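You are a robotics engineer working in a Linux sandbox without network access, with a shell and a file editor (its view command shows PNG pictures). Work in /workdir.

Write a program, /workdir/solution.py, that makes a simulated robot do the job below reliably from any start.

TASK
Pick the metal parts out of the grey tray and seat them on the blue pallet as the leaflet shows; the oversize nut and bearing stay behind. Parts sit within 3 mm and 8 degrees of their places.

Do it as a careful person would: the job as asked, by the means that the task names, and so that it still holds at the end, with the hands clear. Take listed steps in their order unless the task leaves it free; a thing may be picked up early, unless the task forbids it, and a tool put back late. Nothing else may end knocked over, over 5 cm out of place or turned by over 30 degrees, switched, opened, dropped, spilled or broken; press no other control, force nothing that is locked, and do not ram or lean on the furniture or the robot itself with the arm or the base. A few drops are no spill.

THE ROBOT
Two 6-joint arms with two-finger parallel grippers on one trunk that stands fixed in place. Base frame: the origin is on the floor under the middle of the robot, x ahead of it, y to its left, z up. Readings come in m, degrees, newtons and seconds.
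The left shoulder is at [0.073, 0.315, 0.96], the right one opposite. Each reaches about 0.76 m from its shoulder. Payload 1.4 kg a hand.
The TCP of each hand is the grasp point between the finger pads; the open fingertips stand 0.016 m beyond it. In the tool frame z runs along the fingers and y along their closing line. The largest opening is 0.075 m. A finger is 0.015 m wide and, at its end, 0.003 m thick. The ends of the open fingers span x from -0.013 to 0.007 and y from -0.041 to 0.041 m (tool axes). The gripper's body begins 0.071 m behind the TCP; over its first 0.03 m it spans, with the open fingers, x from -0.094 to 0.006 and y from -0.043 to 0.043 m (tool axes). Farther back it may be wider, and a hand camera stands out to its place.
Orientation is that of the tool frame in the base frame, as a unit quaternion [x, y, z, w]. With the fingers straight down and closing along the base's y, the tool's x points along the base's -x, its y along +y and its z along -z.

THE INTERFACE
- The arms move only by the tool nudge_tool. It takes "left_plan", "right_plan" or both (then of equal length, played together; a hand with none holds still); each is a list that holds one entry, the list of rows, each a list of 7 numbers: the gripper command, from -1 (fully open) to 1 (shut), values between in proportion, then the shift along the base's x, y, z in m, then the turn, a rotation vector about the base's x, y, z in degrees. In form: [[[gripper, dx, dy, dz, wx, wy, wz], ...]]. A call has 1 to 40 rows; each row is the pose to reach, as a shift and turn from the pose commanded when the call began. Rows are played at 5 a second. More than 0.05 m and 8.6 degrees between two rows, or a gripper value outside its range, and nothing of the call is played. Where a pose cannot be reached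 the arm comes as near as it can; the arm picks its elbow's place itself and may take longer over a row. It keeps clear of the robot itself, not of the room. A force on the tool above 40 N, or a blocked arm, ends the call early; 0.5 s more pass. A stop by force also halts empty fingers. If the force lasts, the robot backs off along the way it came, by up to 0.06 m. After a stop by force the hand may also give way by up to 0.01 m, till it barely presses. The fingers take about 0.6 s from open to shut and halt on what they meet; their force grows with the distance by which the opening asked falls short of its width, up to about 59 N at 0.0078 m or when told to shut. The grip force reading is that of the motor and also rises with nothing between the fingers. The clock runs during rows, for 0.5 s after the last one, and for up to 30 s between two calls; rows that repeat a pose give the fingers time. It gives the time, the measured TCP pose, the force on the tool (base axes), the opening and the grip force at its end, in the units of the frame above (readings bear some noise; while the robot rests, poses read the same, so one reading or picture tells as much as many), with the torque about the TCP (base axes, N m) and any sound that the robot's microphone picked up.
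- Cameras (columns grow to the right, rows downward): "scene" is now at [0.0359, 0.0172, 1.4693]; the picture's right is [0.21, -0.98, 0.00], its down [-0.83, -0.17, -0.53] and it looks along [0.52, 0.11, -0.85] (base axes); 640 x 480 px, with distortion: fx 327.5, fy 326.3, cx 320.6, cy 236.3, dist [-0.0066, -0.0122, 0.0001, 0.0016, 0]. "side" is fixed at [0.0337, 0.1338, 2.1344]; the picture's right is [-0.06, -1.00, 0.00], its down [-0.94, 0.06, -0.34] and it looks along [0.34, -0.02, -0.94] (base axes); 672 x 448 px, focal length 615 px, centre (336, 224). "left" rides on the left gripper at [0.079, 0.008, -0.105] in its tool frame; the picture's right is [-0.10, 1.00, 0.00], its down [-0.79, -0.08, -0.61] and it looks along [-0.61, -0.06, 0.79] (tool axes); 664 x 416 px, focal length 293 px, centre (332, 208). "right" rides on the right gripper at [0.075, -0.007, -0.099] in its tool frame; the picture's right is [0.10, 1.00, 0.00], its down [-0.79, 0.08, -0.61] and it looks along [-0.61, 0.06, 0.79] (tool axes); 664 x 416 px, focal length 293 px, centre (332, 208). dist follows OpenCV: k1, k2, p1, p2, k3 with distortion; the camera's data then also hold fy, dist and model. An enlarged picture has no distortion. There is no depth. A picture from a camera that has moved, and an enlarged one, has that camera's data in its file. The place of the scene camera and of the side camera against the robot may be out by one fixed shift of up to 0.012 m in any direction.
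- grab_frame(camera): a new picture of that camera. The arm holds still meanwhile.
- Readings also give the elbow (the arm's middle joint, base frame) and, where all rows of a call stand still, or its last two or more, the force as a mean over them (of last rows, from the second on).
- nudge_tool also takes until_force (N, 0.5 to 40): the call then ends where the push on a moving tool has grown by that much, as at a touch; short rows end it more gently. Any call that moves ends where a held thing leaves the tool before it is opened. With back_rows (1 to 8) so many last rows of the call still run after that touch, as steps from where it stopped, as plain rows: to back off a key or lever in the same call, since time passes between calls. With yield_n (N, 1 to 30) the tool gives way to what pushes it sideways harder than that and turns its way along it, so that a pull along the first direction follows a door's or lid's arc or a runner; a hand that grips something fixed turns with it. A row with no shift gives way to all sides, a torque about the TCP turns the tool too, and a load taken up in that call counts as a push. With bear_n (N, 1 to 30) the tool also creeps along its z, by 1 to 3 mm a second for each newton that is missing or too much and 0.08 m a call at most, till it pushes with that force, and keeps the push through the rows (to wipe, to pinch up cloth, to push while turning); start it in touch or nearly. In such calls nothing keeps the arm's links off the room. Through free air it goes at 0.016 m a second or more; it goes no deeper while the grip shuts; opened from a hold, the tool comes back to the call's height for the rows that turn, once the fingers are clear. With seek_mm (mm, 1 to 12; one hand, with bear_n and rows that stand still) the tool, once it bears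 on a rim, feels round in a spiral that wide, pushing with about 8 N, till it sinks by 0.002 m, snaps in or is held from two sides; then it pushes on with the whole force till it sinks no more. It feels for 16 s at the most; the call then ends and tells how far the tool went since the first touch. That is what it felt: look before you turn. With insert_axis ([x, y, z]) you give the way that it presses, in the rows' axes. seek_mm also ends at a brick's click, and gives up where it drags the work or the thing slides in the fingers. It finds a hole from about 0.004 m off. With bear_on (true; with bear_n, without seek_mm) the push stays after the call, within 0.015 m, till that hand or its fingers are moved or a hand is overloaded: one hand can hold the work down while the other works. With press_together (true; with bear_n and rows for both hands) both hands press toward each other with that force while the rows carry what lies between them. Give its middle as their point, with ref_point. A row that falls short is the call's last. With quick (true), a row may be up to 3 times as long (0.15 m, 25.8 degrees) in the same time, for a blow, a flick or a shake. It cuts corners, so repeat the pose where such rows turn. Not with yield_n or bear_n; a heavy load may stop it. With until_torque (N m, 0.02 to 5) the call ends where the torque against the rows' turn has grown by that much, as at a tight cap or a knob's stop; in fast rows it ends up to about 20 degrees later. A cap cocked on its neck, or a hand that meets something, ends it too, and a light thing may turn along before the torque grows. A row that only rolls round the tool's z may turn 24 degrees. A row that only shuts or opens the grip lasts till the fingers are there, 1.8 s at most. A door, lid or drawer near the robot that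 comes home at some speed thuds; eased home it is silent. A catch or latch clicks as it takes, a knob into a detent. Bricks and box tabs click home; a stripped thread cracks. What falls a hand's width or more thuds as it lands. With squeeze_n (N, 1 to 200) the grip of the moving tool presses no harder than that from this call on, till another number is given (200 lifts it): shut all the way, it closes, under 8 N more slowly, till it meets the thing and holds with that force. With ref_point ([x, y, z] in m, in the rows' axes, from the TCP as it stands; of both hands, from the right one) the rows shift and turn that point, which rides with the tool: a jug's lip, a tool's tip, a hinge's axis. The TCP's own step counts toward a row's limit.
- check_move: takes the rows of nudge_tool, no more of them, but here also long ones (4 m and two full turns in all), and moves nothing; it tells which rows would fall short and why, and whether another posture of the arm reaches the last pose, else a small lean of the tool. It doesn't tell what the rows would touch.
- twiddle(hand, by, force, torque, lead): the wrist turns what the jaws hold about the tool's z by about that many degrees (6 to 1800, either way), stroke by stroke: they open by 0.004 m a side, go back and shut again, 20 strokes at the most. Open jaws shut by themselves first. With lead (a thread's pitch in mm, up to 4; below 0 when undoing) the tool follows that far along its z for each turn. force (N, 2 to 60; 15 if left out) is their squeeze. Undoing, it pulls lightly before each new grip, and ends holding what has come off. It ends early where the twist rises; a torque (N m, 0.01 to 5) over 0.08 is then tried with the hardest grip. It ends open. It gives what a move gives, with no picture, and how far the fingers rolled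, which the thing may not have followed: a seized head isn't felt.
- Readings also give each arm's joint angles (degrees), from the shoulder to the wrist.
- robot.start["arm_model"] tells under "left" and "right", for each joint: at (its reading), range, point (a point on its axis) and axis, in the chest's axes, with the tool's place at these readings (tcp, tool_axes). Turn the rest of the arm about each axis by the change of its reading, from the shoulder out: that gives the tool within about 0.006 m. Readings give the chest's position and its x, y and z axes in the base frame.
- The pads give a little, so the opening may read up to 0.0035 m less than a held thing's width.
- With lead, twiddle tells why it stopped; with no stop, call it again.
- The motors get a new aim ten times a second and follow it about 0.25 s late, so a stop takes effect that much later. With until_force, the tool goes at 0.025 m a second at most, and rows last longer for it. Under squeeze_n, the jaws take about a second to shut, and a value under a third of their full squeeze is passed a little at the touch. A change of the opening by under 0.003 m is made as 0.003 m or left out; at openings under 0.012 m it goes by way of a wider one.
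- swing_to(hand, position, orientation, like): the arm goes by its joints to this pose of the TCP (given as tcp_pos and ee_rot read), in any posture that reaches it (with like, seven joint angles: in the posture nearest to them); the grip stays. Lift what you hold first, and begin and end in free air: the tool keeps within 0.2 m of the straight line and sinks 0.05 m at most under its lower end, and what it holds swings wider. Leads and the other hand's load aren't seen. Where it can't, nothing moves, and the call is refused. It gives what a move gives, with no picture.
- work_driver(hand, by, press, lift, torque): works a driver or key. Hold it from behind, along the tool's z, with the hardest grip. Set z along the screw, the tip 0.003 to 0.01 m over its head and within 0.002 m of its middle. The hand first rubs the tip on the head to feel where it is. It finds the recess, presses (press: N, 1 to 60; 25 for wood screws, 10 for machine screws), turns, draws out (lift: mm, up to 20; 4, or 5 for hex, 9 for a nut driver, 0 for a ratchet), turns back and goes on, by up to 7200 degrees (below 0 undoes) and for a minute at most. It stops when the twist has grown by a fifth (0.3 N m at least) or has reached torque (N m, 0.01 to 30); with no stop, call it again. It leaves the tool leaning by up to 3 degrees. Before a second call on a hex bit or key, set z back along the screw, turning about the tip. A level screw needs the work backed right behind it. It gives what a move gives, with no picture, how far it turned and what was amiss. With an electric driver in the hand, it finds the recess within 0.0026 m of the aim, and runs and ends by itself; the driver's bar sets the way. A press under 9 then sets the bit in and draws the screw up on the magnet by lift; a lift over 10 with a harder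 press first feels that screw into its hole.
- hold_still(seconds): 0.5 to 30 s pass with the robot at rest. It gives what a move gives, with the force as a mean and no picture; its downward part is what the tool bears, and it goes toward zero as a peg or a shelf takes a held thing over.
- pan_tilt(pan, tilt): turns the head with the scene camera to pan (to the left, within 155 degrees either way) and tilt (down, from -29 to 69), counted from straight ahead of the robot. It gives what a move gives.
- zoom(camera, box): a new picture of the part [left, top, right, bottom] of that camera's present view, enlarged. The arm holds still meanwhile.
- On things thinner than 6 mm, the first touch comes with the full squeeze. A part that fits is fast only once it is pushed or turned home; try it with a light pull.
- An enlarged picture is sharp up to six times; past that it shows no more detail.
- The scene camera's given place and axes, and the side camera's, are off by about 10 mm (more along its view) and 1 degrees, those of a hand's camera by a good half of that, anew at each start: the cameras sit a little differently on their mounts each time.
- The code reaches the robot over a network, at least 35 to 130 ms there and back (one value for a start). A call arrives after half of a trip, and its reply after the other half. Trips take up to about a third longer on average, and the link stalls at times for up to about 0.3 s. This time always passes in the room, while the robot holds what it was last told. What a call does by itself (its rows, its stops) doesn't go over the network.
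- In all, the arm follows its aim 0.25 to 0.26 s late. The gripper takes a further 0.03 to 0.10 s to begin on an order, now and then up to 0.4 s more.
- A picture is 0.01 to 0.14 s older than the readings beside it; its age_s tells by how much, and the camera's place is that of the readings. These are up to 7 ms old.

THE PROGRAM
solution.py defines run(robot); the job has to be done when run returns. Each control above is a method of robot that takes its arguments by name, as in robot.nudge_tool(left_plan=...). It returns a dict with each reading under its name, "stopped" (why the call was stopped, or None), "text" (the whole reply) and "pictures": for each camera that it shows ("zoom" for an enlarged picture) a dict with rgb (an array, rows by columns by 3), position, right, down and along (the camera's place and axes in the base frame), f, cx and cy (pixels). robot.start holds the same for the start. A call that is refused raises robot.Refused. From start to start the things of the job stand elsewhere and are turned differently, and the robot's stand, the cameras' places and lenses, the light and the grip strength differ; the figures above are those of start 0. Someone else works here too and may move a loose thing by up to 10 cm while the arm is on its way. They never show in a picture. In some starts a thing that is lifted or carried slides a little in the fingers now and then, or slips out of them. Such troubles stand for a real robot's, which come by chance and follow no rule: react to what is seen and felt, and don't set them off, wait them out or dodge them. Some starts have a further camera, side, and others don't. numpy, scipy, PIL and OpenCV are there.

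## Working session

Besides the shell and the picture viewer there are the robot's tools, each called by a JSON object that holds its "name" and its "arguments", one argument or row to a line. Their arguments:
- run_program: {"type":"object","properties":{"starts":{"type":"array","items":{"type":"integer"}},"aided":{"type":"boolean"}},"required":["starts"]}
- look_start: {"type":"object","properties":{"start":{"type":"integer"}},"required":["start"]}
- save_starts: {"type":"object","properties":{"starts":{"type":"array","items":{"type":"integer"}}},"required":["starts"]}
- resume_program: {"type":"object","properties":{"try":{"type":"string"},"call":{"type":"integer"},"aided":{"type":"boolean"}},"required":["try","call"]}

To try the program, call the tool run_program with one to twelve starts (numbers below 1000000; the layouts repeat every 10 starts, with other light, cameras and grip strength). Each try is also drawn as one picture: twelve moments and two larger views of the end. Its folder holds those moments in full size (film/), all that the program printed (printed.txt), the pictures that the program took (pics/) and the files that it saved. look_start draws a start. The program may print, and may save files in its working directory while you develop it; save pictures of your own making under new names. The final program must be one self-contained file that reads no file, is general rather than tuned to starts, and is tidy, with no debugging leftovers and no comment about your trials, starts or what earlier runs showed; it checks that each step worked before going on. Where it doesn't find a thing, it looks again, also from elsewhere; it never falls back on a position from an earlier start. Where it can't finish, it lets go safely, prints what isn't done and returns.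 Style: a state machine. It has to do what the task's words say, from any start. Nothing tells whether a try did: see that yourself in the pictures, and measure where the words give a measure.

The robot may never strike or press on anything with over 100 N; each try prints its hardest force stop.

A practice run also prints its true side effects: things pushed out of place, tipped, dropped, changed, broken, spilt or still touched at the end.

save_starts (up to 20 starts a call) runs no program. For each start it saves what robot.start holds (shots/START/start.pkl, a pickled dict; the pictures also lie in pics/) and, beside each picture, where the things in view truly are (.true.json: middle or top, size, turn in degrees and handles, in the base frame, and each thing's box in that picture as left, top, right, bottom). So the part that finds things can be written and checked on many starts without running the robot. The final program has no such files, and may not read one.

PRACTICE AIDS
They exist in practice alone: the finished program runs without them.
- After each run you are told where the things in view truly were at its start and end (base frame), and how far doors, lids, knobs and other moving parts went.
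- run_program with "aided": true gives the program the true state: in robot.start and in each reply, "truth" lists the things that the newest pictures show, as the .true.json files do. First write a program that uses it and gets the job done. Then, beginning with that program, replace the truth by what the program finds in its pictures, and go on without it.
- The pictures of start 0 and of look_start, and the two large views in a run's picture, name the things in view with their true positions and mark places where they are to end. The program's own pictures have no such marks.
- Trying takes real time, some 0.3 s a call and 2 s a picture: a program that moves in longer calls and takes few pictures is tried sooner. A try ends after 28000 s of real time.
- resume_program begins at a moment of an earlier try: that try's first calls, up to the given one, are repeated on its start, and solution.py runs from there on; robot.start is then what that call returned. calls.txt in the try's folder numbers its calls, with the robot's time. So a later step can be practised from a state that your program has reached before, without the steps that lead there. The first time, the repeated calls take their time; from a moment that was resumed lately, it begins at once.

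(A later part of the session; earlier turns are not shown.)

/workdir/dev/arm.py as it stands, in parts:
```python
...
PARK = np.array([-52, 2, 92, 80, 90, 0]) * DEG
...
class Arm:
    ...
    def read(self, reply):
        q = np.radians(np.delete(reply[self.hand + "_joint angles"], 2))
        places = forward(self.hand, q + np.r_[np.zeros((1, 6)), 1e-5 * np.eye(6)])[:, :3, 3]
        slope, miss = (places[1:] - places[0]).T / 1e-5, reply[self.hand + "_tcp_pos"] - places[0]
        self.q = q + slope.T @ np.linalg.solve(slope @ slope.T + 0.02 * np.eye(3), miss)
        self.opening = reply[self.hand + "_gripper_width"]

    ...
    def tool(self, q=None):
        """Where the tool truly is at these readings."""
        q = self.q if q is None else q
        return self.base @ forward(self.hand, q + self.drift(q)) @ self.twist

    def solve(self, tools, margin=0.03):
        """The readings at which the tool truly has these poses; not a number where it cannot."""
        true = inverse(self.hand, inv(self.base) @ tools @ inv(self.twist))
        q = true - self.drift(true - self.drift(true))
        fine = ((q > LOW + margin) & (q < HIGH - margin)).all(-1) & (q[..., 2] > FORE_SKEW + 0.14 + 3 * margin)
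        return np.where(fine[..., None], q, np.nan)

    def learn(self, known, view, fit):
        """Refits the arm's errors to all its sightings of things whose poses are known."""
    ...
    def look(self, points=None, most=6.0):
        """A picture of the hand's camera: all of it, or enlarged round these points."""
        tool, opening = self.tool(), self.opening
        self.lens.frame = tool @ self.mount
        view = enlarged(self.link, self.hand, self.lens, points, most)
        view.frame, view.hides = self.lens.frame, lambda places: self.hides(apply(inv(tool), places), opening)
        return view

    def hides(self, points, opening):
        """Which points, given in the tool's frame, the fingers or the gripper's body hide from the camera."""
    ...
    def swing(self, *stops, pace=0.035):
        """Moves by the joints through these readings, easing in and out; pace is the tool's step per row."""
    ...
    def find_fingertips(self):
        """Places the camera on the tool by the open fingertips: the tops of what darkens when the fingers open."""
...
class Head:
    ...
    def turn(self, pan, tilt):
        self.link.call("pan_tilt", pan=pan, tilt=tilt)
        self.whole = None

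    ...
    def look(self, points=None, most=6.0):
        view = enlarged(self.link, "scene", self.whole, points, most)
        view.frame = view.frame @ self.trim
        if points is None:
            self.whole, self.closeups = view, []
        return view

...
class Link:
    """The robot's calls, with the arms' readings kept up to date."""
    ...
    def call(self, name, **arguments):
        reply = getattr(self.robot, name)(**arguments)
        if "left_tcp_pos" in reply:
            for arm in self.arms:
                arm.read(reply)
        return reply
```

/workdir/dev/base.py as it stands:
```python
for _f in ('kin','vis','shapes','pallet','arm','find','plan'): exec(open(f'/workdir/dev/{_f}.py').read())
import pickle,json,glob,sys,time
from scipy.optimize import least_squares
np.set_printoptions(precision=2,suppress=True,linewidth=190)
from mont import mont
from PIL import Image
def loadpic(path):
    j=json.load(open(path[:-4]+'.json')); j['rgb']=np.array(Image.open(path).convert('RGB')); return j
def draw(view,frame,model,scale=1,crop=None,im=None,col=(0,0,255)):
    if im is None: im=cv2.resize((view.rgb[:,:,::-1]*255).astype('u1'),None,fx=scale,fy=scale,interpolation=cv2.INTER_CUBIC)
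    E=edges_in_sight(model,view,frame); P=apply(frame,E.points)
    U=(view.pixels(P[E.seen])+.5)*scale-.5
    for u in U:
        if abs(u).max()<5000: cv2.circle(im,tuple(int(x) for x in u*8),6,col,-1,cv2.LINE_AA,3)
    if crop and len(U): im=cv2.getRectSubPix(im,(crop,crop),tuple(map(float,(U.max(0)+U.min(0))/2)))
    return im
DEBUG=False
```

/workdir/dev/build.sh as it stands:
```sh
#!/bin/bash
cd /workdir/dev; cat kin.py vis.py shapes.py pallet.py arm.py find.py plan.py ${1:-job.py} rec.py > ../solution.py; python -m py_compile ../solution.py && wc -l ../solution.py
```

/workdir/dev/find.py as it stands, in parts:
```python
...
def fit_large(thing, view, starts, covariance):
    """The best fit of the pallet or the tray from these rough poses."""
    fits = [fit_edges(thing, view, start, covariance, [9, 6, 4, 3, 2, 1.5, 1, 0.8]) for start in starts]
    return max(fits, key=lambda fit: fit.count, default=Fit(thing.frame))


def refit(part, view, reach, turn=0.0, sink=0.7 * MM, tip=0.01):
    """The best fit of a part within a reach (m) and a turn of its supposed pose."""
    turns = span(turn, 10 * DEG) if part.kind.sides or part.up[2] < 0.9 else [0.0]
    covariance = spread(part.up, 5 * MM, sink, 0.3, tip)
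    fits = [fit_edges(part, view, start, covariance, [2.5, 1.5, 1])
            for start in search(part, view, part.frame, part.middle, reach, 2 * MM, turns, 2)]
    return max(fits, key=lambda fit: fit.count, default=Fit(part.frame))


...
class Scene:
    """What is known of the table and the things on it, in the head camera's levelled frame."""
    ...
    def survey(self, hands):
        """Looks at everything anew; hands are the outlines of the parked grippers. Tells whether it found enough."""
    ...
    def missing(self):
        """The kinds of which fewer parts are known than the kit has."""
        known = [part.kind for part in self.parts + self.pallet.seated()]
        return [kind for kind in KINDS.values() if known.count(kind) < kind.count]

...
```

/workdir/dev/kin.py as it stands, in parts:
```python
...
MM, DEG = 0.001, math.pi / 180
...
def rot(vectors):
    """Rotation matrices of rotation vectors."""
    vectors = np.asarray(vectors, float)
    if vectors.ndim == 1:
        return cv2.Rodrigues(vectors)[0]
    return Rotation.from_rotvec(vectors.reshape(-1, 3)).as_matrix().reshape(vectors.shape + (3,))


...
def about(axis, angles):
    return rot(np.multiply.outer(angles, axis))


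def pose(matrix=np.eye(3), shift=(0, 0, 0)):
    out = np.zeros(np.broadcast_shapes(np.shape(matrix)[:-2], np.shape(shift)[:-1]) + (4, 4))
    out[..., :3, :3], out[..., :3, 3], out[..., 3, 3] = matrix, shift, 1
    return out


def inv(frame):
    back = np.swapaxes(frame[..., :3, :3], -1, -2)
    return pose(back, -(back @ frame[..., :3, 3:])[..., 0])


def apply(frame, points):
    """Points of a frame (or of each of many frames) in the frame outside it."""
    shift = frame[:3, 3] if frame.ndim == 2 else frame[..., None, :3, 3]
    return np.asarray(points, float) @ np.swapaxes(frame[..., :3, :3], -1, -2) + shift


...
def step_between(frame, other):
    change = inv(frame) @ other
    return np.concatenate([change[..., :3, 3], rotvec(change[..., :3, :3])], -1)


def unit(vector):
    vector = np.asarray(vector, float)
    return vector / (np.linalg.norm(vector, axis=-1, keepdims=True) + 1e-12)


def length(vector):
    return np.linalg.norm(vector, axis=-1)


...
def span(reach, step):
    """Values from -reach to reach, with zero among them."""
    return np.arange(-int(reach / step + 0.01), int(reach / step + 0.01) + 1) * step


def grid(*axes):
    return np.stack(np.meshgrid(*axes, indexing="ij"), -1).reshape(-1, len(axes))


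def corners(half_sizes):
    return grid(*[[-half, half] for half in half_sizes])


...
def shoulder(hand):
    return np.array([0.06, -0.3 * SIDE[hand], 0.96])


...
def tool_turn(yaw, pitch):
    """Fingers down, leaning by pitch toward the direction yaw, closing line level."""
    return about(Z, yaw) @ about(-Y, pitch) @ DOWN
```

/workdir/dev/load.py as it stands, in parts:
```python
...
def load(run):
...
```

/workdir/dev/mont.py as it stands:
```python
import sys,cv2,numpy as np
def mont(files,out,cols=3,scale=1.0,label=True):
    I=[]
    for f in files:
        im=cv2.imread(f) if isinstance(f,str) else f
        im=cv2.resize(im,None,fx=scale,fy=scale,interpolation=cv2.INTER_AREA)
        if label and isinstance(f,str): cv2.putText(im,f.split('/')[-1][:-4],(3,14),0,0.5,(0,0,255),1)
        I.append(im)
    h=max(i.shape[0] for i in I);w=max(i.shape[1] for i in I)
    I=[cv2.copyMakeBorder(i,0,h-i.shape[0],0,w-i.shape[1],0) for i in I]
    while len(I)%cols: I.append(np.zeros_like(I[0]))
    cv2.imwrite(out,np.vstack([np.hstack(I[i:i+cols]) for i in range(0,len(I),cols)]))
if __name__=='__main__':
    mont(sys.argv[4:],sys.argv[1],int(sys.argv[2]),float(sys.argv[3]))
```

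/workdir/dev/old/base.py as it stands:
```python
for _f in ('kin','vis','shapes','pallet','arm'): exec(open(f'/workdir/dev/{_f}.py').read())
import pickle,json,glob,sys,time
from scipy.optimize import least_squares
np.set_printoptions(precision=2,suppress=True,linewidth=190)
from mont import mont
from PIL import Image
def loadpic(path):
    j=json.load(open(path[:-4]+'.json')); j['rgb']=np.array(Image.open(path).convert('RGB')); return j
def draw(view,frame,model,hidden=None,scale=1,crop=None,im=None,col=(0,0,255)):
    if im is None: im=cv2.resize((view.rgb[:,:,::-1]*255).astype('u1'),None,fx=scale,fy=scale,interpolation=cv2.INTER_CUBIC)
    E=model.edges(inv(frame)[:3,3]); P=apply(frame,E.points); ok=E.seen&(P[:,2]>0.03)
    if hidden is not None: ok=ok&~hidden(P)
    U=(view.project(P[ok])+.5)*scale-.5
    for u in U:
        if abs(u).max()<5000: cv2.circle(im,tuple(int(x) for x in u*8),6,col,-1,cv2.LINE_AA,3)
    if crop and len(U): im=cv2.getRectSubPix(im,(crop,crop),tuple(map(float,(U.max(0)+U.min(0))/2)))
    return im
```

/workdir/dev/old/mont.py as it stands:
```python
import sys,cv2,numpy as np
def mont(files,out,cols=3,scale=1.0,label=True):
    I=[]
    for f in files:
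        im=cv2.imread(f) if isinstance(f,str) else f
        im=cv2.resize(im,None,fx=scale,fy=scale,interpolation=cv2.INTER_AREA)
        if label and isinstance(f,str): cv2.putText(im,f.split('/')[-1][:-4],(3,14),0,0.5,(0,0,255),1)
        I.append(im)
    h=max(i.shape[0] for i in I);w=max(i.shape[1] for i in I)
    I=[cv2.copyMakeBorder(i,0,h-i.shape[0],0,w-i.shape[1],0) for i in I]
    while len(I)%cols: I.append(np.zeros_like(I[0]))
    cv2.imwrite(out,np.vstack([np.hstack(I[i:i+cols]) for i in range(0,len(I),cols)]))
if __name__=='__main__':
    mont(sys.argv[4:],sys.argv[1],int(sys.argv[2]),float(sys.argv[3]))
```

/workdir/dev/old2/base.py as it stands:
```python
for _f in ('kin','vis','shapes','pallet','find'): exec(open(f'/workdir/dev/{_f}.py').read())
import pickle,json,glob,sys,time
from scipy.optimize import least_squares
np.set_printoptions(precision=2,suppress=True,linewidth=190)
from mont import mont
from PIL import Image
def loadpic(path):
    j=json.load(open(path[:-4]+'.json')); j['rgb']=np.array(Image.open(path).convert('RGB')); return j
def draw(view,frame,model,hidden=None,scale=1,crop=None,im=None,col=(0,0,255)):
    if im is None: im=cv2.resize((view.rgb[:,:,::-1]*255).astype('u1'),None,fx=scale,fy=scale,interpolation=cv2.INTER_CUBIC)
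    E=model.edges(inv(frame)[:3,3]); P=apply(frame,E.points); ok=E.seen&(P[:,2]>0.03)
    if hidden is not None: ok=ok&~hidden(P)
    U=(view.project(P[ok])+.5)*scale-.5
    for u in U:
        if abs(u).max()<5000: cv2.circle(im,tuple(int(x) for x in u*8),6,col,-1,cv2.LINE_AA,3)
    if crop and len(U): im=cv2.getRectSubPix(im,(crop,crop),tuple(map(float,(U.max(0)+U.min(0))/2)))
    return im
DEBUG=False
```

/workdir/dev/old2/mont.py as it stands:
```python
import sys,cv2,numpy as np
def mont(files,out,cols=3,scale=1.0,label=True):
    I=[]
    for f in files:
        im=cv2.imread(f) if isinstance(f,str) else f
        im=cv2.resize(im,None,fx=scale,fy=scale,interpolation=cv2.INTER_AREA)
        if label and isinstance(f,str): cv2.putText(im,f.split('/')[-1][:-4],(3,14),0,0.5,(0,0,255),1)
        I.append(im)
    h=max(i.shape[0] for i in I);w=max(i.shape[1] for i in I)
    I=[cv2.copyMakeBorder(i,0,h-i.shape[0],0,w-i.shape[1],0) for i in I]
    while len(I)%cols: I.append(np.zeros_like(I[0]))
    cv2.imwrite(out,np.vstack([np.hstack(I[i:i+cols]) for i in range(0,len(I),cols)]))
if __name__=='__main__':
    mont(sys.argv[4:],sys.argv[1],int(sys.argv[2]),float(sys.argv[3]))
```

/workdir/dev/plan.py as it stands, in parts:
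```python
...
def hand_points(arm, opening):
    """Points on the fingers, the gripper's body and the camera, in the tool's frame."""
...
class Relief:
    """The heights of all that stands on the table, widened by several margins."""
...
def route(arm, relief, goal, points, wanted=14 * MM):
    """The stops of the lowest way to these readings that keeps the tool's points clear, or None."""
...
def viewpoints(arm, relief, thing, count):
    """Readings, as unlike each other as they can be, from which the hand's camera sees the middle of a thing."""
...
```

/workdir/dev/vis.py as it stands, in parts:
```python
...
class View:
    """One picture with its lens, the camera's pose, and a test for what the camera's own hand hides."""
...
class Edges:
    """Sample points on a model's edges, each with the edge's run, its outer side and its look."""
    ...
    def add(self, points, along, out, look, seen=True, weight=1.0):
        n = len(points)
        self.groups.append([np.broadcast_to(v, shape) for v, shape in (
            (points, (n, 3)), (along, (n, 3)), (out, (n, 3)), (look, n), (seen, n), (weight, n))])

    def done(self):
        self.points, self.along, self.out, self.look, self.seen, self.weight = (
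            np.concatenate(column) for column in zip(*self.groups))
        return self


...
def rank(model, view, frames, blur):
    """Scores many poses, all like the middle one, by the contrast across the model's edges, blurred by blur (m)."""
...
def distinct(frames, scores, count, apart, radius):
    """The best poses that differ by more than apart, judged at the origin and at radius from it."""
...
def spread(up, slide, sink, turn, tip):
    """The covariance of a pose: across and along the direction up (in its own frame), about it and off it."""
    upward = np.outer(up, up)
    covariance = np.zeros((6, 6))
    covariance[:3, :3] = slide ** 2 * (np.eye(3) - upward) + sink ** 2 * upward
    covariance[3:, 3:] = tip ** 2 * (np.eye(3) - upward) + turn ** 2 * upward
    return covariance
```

View /tmp/a.png

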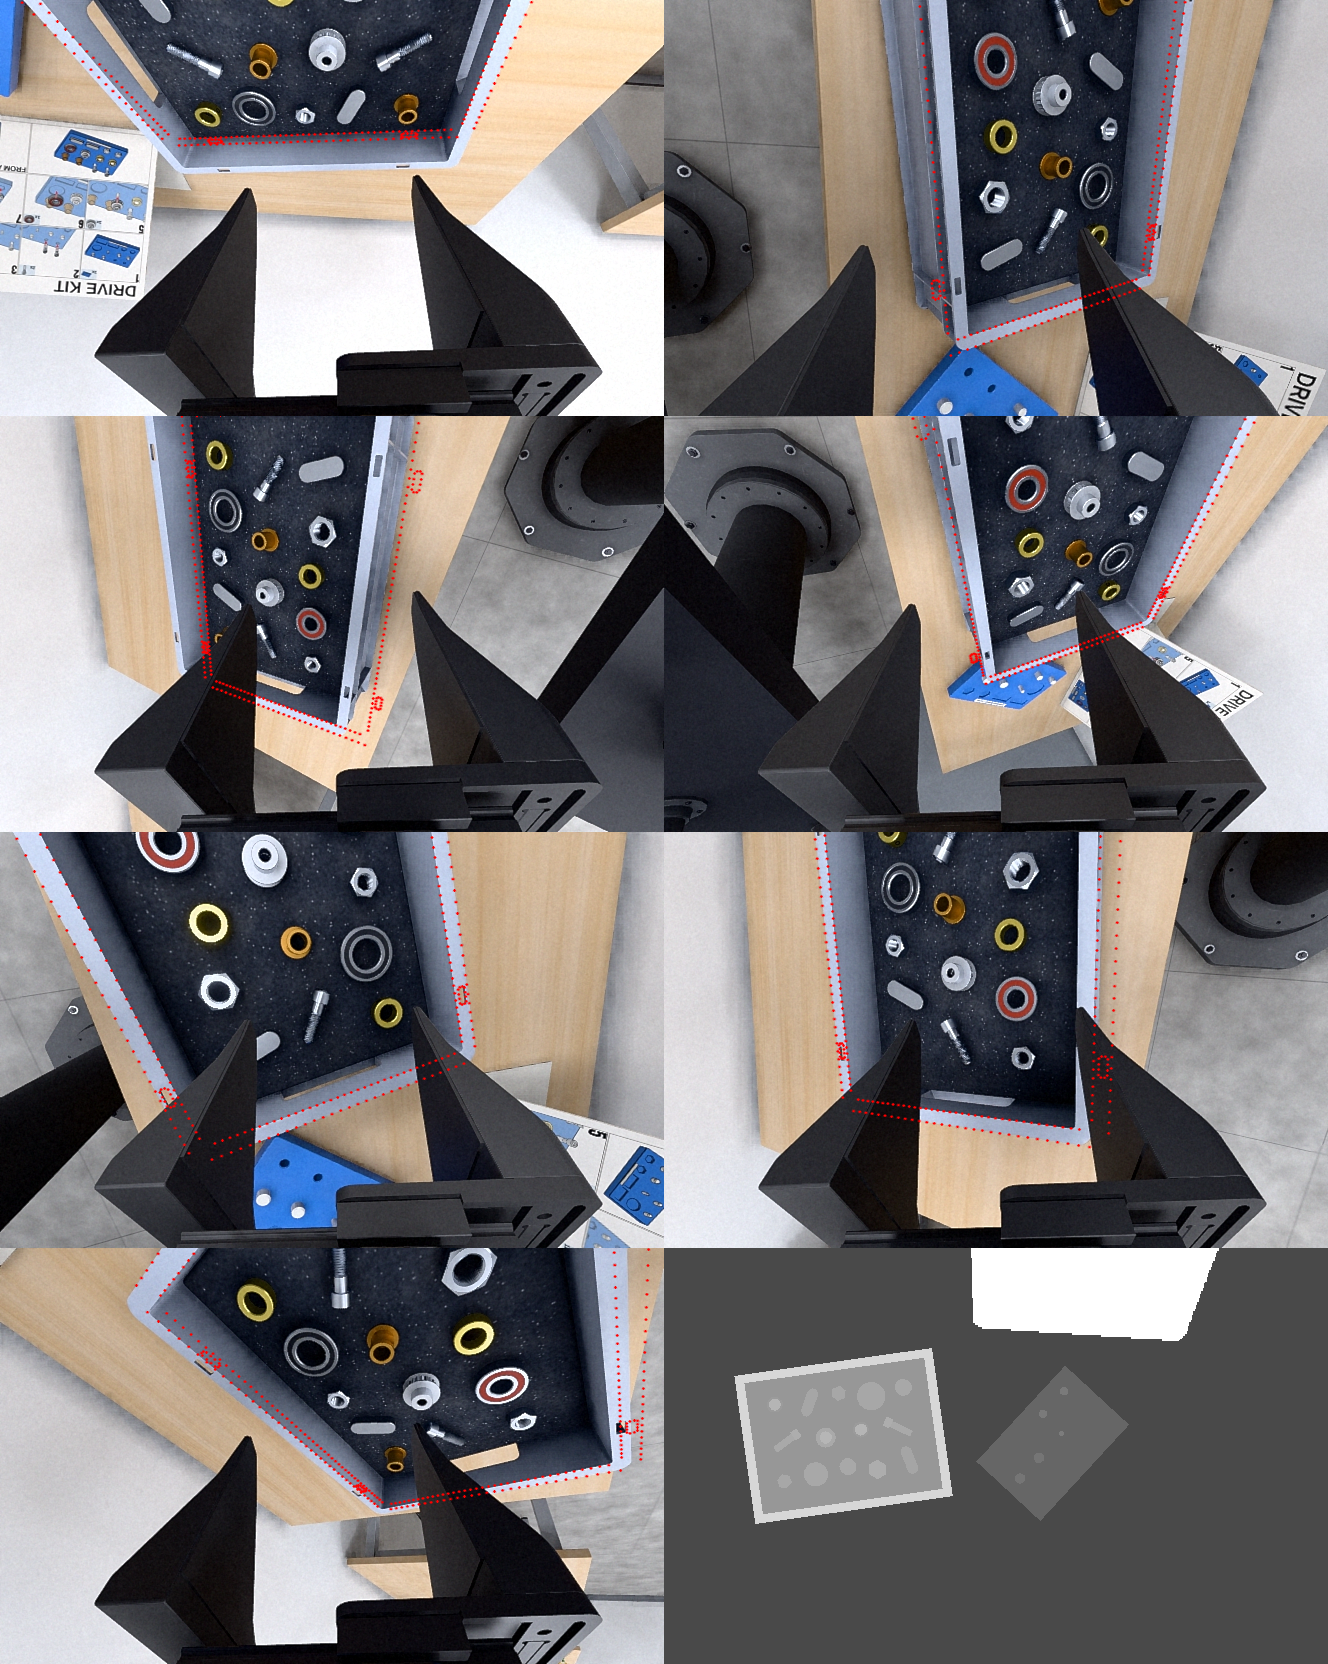

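```bash
cd /workdir/dev; export OMP_NUM_THREADS=1; cat >> base.py <<'EOF'
class Replay:
    """plays back a recorded run call by call"""
    class Refused(Exception): pass
    def __init__(s,folder):
        s.folder=folder; R=pickle.load(open(folder+'/rec.pkl','rb')); s.start,s.log,s.notes=R['start'],R['log'],R['notes']; s.i=0
    def reply(s,i):
        a=dict(s.log[i][2]); a['pictures']={c:dict(p,rgb=np.array(Image.open(f'{s.folder}/pics/{i+1:03d}_{c}.png').convert('RGB'))) for c,p in a['pictures'].items()}
        return a
    def __getattr__(s,name):
        def f(**k):
            assert s.log[s.i][0]==name,(s.i+1,s.log[s.i][0],name)
            s.i+=1; return s.reply(s.i-1)
        return f
EOF
head -30 ../runs/013_start0/calls.txt | cut -c1-100; python - <<'EOF'
import pickle
R=pickle.load(open('../runs/013_start0/rec.pkl','rb'))
print([(i+1,l[0],list(l[2]['pictures'])) for i,l in enumerate(R['log'])][:30])
EOF
```

```text
1 2.8 s nudge_tool
2 4.2 s nudge_tool
3 4.3 s zoom
4 5.7 s nudge_tool
5 5.8 s zoom
6 8.4 s nudge_tool
7 12.6 s nudge_tool
8 13.9 s nudge_tool
9 14.0 s zoom
10 15.4 s nudge_tool
11 15.5 s zoom
12 18.1 s nudge_tool
13 19.3 s pan_tilt
14 19.4 s grab_frame
15 19.5 s zoom
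16 20.2 s zoom
17 20.5 s zoom
18 20.8 s zoom
19 21.5 s zoom
20 22.0 s zoom
21 23.5 s zoom
22 23.9 s zoom
23 24.3 s zoom
24 27.7 s nudge_tool
25 27.7 s grab_frame
26 32.1 s nudge_tool
27 32.2 s zoom
28 41.0 s nudge_tool
29 42.1 s nudge_tool
30 42.2 s grab_frame
[(1, 'nudge_tool', []), (2, 'nudge_tool', []), (3, 'zoom', ['zoom']), (4, 'nudge_tool', []), (5, 'zoom', ['zoom']), (6, 'nudge_tool', []), (7, 'nudge_tool', []), (8, 'nudge_tool', []), (9, 'zoom', ['zoom']), (10, 'nudge_tool', []), (11, 'zoom', ['zoom']), (12, 'nudge_tool', []), (13, 'pan_tilt', []), (14, 'grab_frame', ['scene']), (15, 'zoom', ['zoom']), (16, 'zoom', ['zoom']), (17, 'zoom', ['zoom']), (18, 'zoom', ['zoom']), (19, 'zoom', ['zoom']), (20, 'zoom', ['zoom']), (21, 'zoom', ['zoom']), (22, 'zoom', ['zoom']), (23, 'zoom', ['zoom']), (24, 'nudge_tool', []), (25, 'grab_frame', ['left']), (26, 'nudge_tool', []), (27, 'zoom', ['zoom']), (28, 'nudge_tool', []), (29, 'nudge_tool', []), (30, 'grab_frame', ['left'])]
```

```bash
cd /workdir/dev; export OMP_NUM_THREADS=1; python - <<'EOF'
s=open('base.py').read()
s=s.replace("s.i=0\n","""s.i=0
        files=sorted((f for f in glob.glob(folder+'/pics/*.png') if '/000_' not in f),key=lambda f:int(f.split('/')[-1].split('_')[0]))
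        s.files=dict(zip([i for i,l in enumerate(s.log) if l[2]['pictures']],files))
""")
s=s.replace("Image.open(f'{s.folder}/pics/{i+1:03d}_{c}.png')","Image.open(s.files[i])")
open('base.py','w').write(s)
s=open('find.py').read()
s=s.replace('''def refit(part,''','''class Group:
    """Several things as one model, in the frame of the first."""

    def __init__(self, things):
        self.frame = things[0].frame
        self.members = [(thing, inv(self.frame) @ thing.frame) for thing in things]

    def edges(self, eye):
        edges = Edges()
        for thing, frame in self.members:
            own, axes = thing.edges(apply(inv(frame), eye)), frame[:3, :3].T
            edges.add(apply(frame, own.points), own.along @ axes, own.out @ axes, own.look, own.seen, own.weight)
        return edges.done()


def sight(group, view, reach):
    """Fits a group in the picture of a camera that may be turned by reach (degrees) and be shifted a little."""
    eye, axes = view.frame[:3, 3], view.frame[:3, :3]
    turns = axes @ rot(grid(span(reach, 1), span(reach, 1), span(reach / 2, 4)) * DEG) @ axes.T
    nearer = np.outer(span(reach * 4 * MM, 0.018), unit(group.frame[:3, 3] - eye))
    frames = (pose(turns, eye + nearer[:, None]) @ pose(shift=-eye) @ group.frame).reshape(-1, 4, 4)
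    starts = distinct(frames, rank(group, view, frames, 3 * MM), 3, 0.015, 0.1)
    return fit_large(group, view, starts, spread(Z, 0.03, 0.03, 0.1, 0.1))


def refit(part,''')
open('find.py','w').write(s)
EOF
cat > t9.py <<'EOF'
exec(open('base.py').read())
r=Replay('../runs/013_start0'); link=Link(r); scene=Scene(link.head)
for arm in link.arms:
    arm.swing(np.array([-25,-5,88,55,90,0])*DEG); ok=arm.find_fingertips(); arm.swing(PARK)
link.head.turn(0,55)
scene.survey([apply(a.tool(),hand_points(a,a.opening)) for a in link.arms])
arm=link.arms[0]; ims=[]; g=Group([scene.tray]+scene.parts)
while r.i<len(r.log):
    name=r.log[r.i][0]; a=link.call(name)
    if name=='nudge_tool': continue
    v=View(list(a['pictures'].values())[0]); T=arm.tool(); v.frame=T@arm.mount; v.hides=lambda p:arm.hides(apply(inv(T),p),arm.opening)
    t=time.time(); fit=sight(g,v,9 if len(arm.sightings)<2 else 5); st=step_between(g.frame,fit.frame); t1=time.time()
    if fit.share>.5: arm.learn(g.frame,v,fit)
    print(round(fit.share,2),st[:3]*1e3,st[3:]/DEG,t1-t,time.time()-t1); ims.append(draw(v,fit.frame,g))
print(arm.errors[:10]/DEG,arm.errors[10:13]*1e3,arm.errors[13:]/DEG)
for q,seen,known,w in arm.sightings: st=step_between(arm.tool(q)@seen,known); print(st[:3]*1e3,st[3:]/DEG)
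mont(ims[:6],'/tmp/a.png',2,1)
EOF
python t9.py
```

```text
0.82 [ 11.61   0.79 -21.28] [ 0.95 -0.52 -2.16] 1.2933285236358643 0.08421063423156738
0.8 [-2.07  1.08 -3.6 ] [-0.09 -0.02  0.16] 1.2774157524108887 0.05791187286376953
0.83 [-0.58 -1.22 -1.96] [-0.47  0.04  0.12] 1.10693359375 0.05009770393371582
0.83 [-0.28 -1.06  1.93] [-0.26 -0.77  0.14] 1.0858538150787354 0.05909299850463867
0.78 [-0.44  1.15 -1.14] [-0.19  0.09  0.02] 1.0616440773010254 0.048188209533691406
0.82 [2.09 2.16 1.1 ] [ 0.05 -0.35  0.31] 1.0693433284759521 0.051906585693359375
0.81 [-1.18  1.64  0.15] [0.13 0.08 0.05] 1.1306374073028564 0.03848719596862793
[-0.2   0.15 -0.83  1.48  0.42  1.27  0.16 -0.58  0.21 -0.18] [-6.12 -4.41 19.26] [-0.15 -0.    0.43 -0.25 -0.63]
[-0.75  1.28 -0.18] [-0.03 -0.18  0.2 ]
[-0.04  0.47 -0.75] [-0.05 -0.01  0.12]
[ 0.12 -0.11  0.69] [ 0.2  -0.01 -0.1 ]
[ 0.05 -0.27  0.34] [-0.12  0.2  -0.1 ]
[0.11 0.32 0.08] [ 0.12 -0.08  0.08]
[-0.5  -0.8  -0.09] [ 0.01  0.06 -0.2 ]
[ 0.47 -0.93 -0.21] [-0.08 -0.05 -0.02]
```

```bash
cd /workdir/dev; cat > exp5.py <<'EOF'
DEBUG=False
def run(robot):
    link=Link(robot); scene=Scene(link.head)
    for arm in link.arms:
        arm.swing(np.array([-25,-5,88,55,90,0])*DEG); ok=arm.find_fingertips(); arm.swing(PARK)
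        if not ok: print('tips failed',arm.hand)
    link.head.turn(0,55)
    hands=lambda:[apply(a.tool(),hand_points(a,a.opening)) for a in link.arms]
    t=_time.process_time(); print(scene.survey(hands()),round(_time.process_time()-t,1),[k.name for k in scene.missing()],len(scene.lumps),'table',round(scene.tray.frame[2,3]-.117,4),round(scene.deck.height-.025,4))
    relief=Relief(scene); cv2.imwrite('relief.png',np.clip((relief.heights-.7)*1200,0,255).astype('u1')[::-1,::-1])
    groups=[Group([scene.tray,*scene.parts]),Group([scene.pallet])]
    for arm,thing,other in zip(link.arms,groups,groups[::-1]):
        out=[]
        for q in viewpoints(arm,relief,thing,7):
            stops=route(arm,relief,q,hand_points(arm,.075),.044)
            if stops is None: out.append('no route'); continue
            arm.swing(*stops); view=arm.look(apply(thing.frame,corners([.18,.18,.01])))
            fit=sight(thing,view,9 if len(arm.sightings)<2 else 4)
            st=step_between(thing.frame,fit.frame); out.append('%.1f/%.0f'%(fit.share,length(st[:3])*1e3))
            if fit.share>.6: arm.learn(thing.frame,view,fit)
        yaw=math.atan2(*(other.frame[:3,3]-shoulder(arm.hand))[1::-1])
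        T=pose(tool_turn(yaw,.25),shoulder(arm.hand)+about(Z,yaw)@[.44,0,0]+[0,0,scene.table.height+.2-.96])
        arm.swing(*route(arm,relief,arm.solve(T),hand_points(arm,.075),.044)); view=arm.look()
        fit=sight(other,view,3); st=step_between(other.frame,fit.frame); print(*out,'cross',round(fit.share,2),(st[:3]*1e3).round(),(st[3:]/DEG).round(1))
        arm.swing(*route(arm,relief,PARK,hand_points(arm,.075),.044))
    t=_time.process_time(); n=len(REC.log); print(scene.survey(hands()),round(_time.process_time()-t,1),len(REC.log)-n,[k.name for k in scene.missing()])
    REC.notes.append(('scene',scene.pallet.frame,scene.tray.frame,[(p.kind.name,p.frame) for p in scene.parts],scene.bare,scene.tall,link.head.whole.frame,[(a.errors,a.mount) for a in link.arms]))
EOF
./build.sh exp5.py
```

```text
1428 ../solution.py
```

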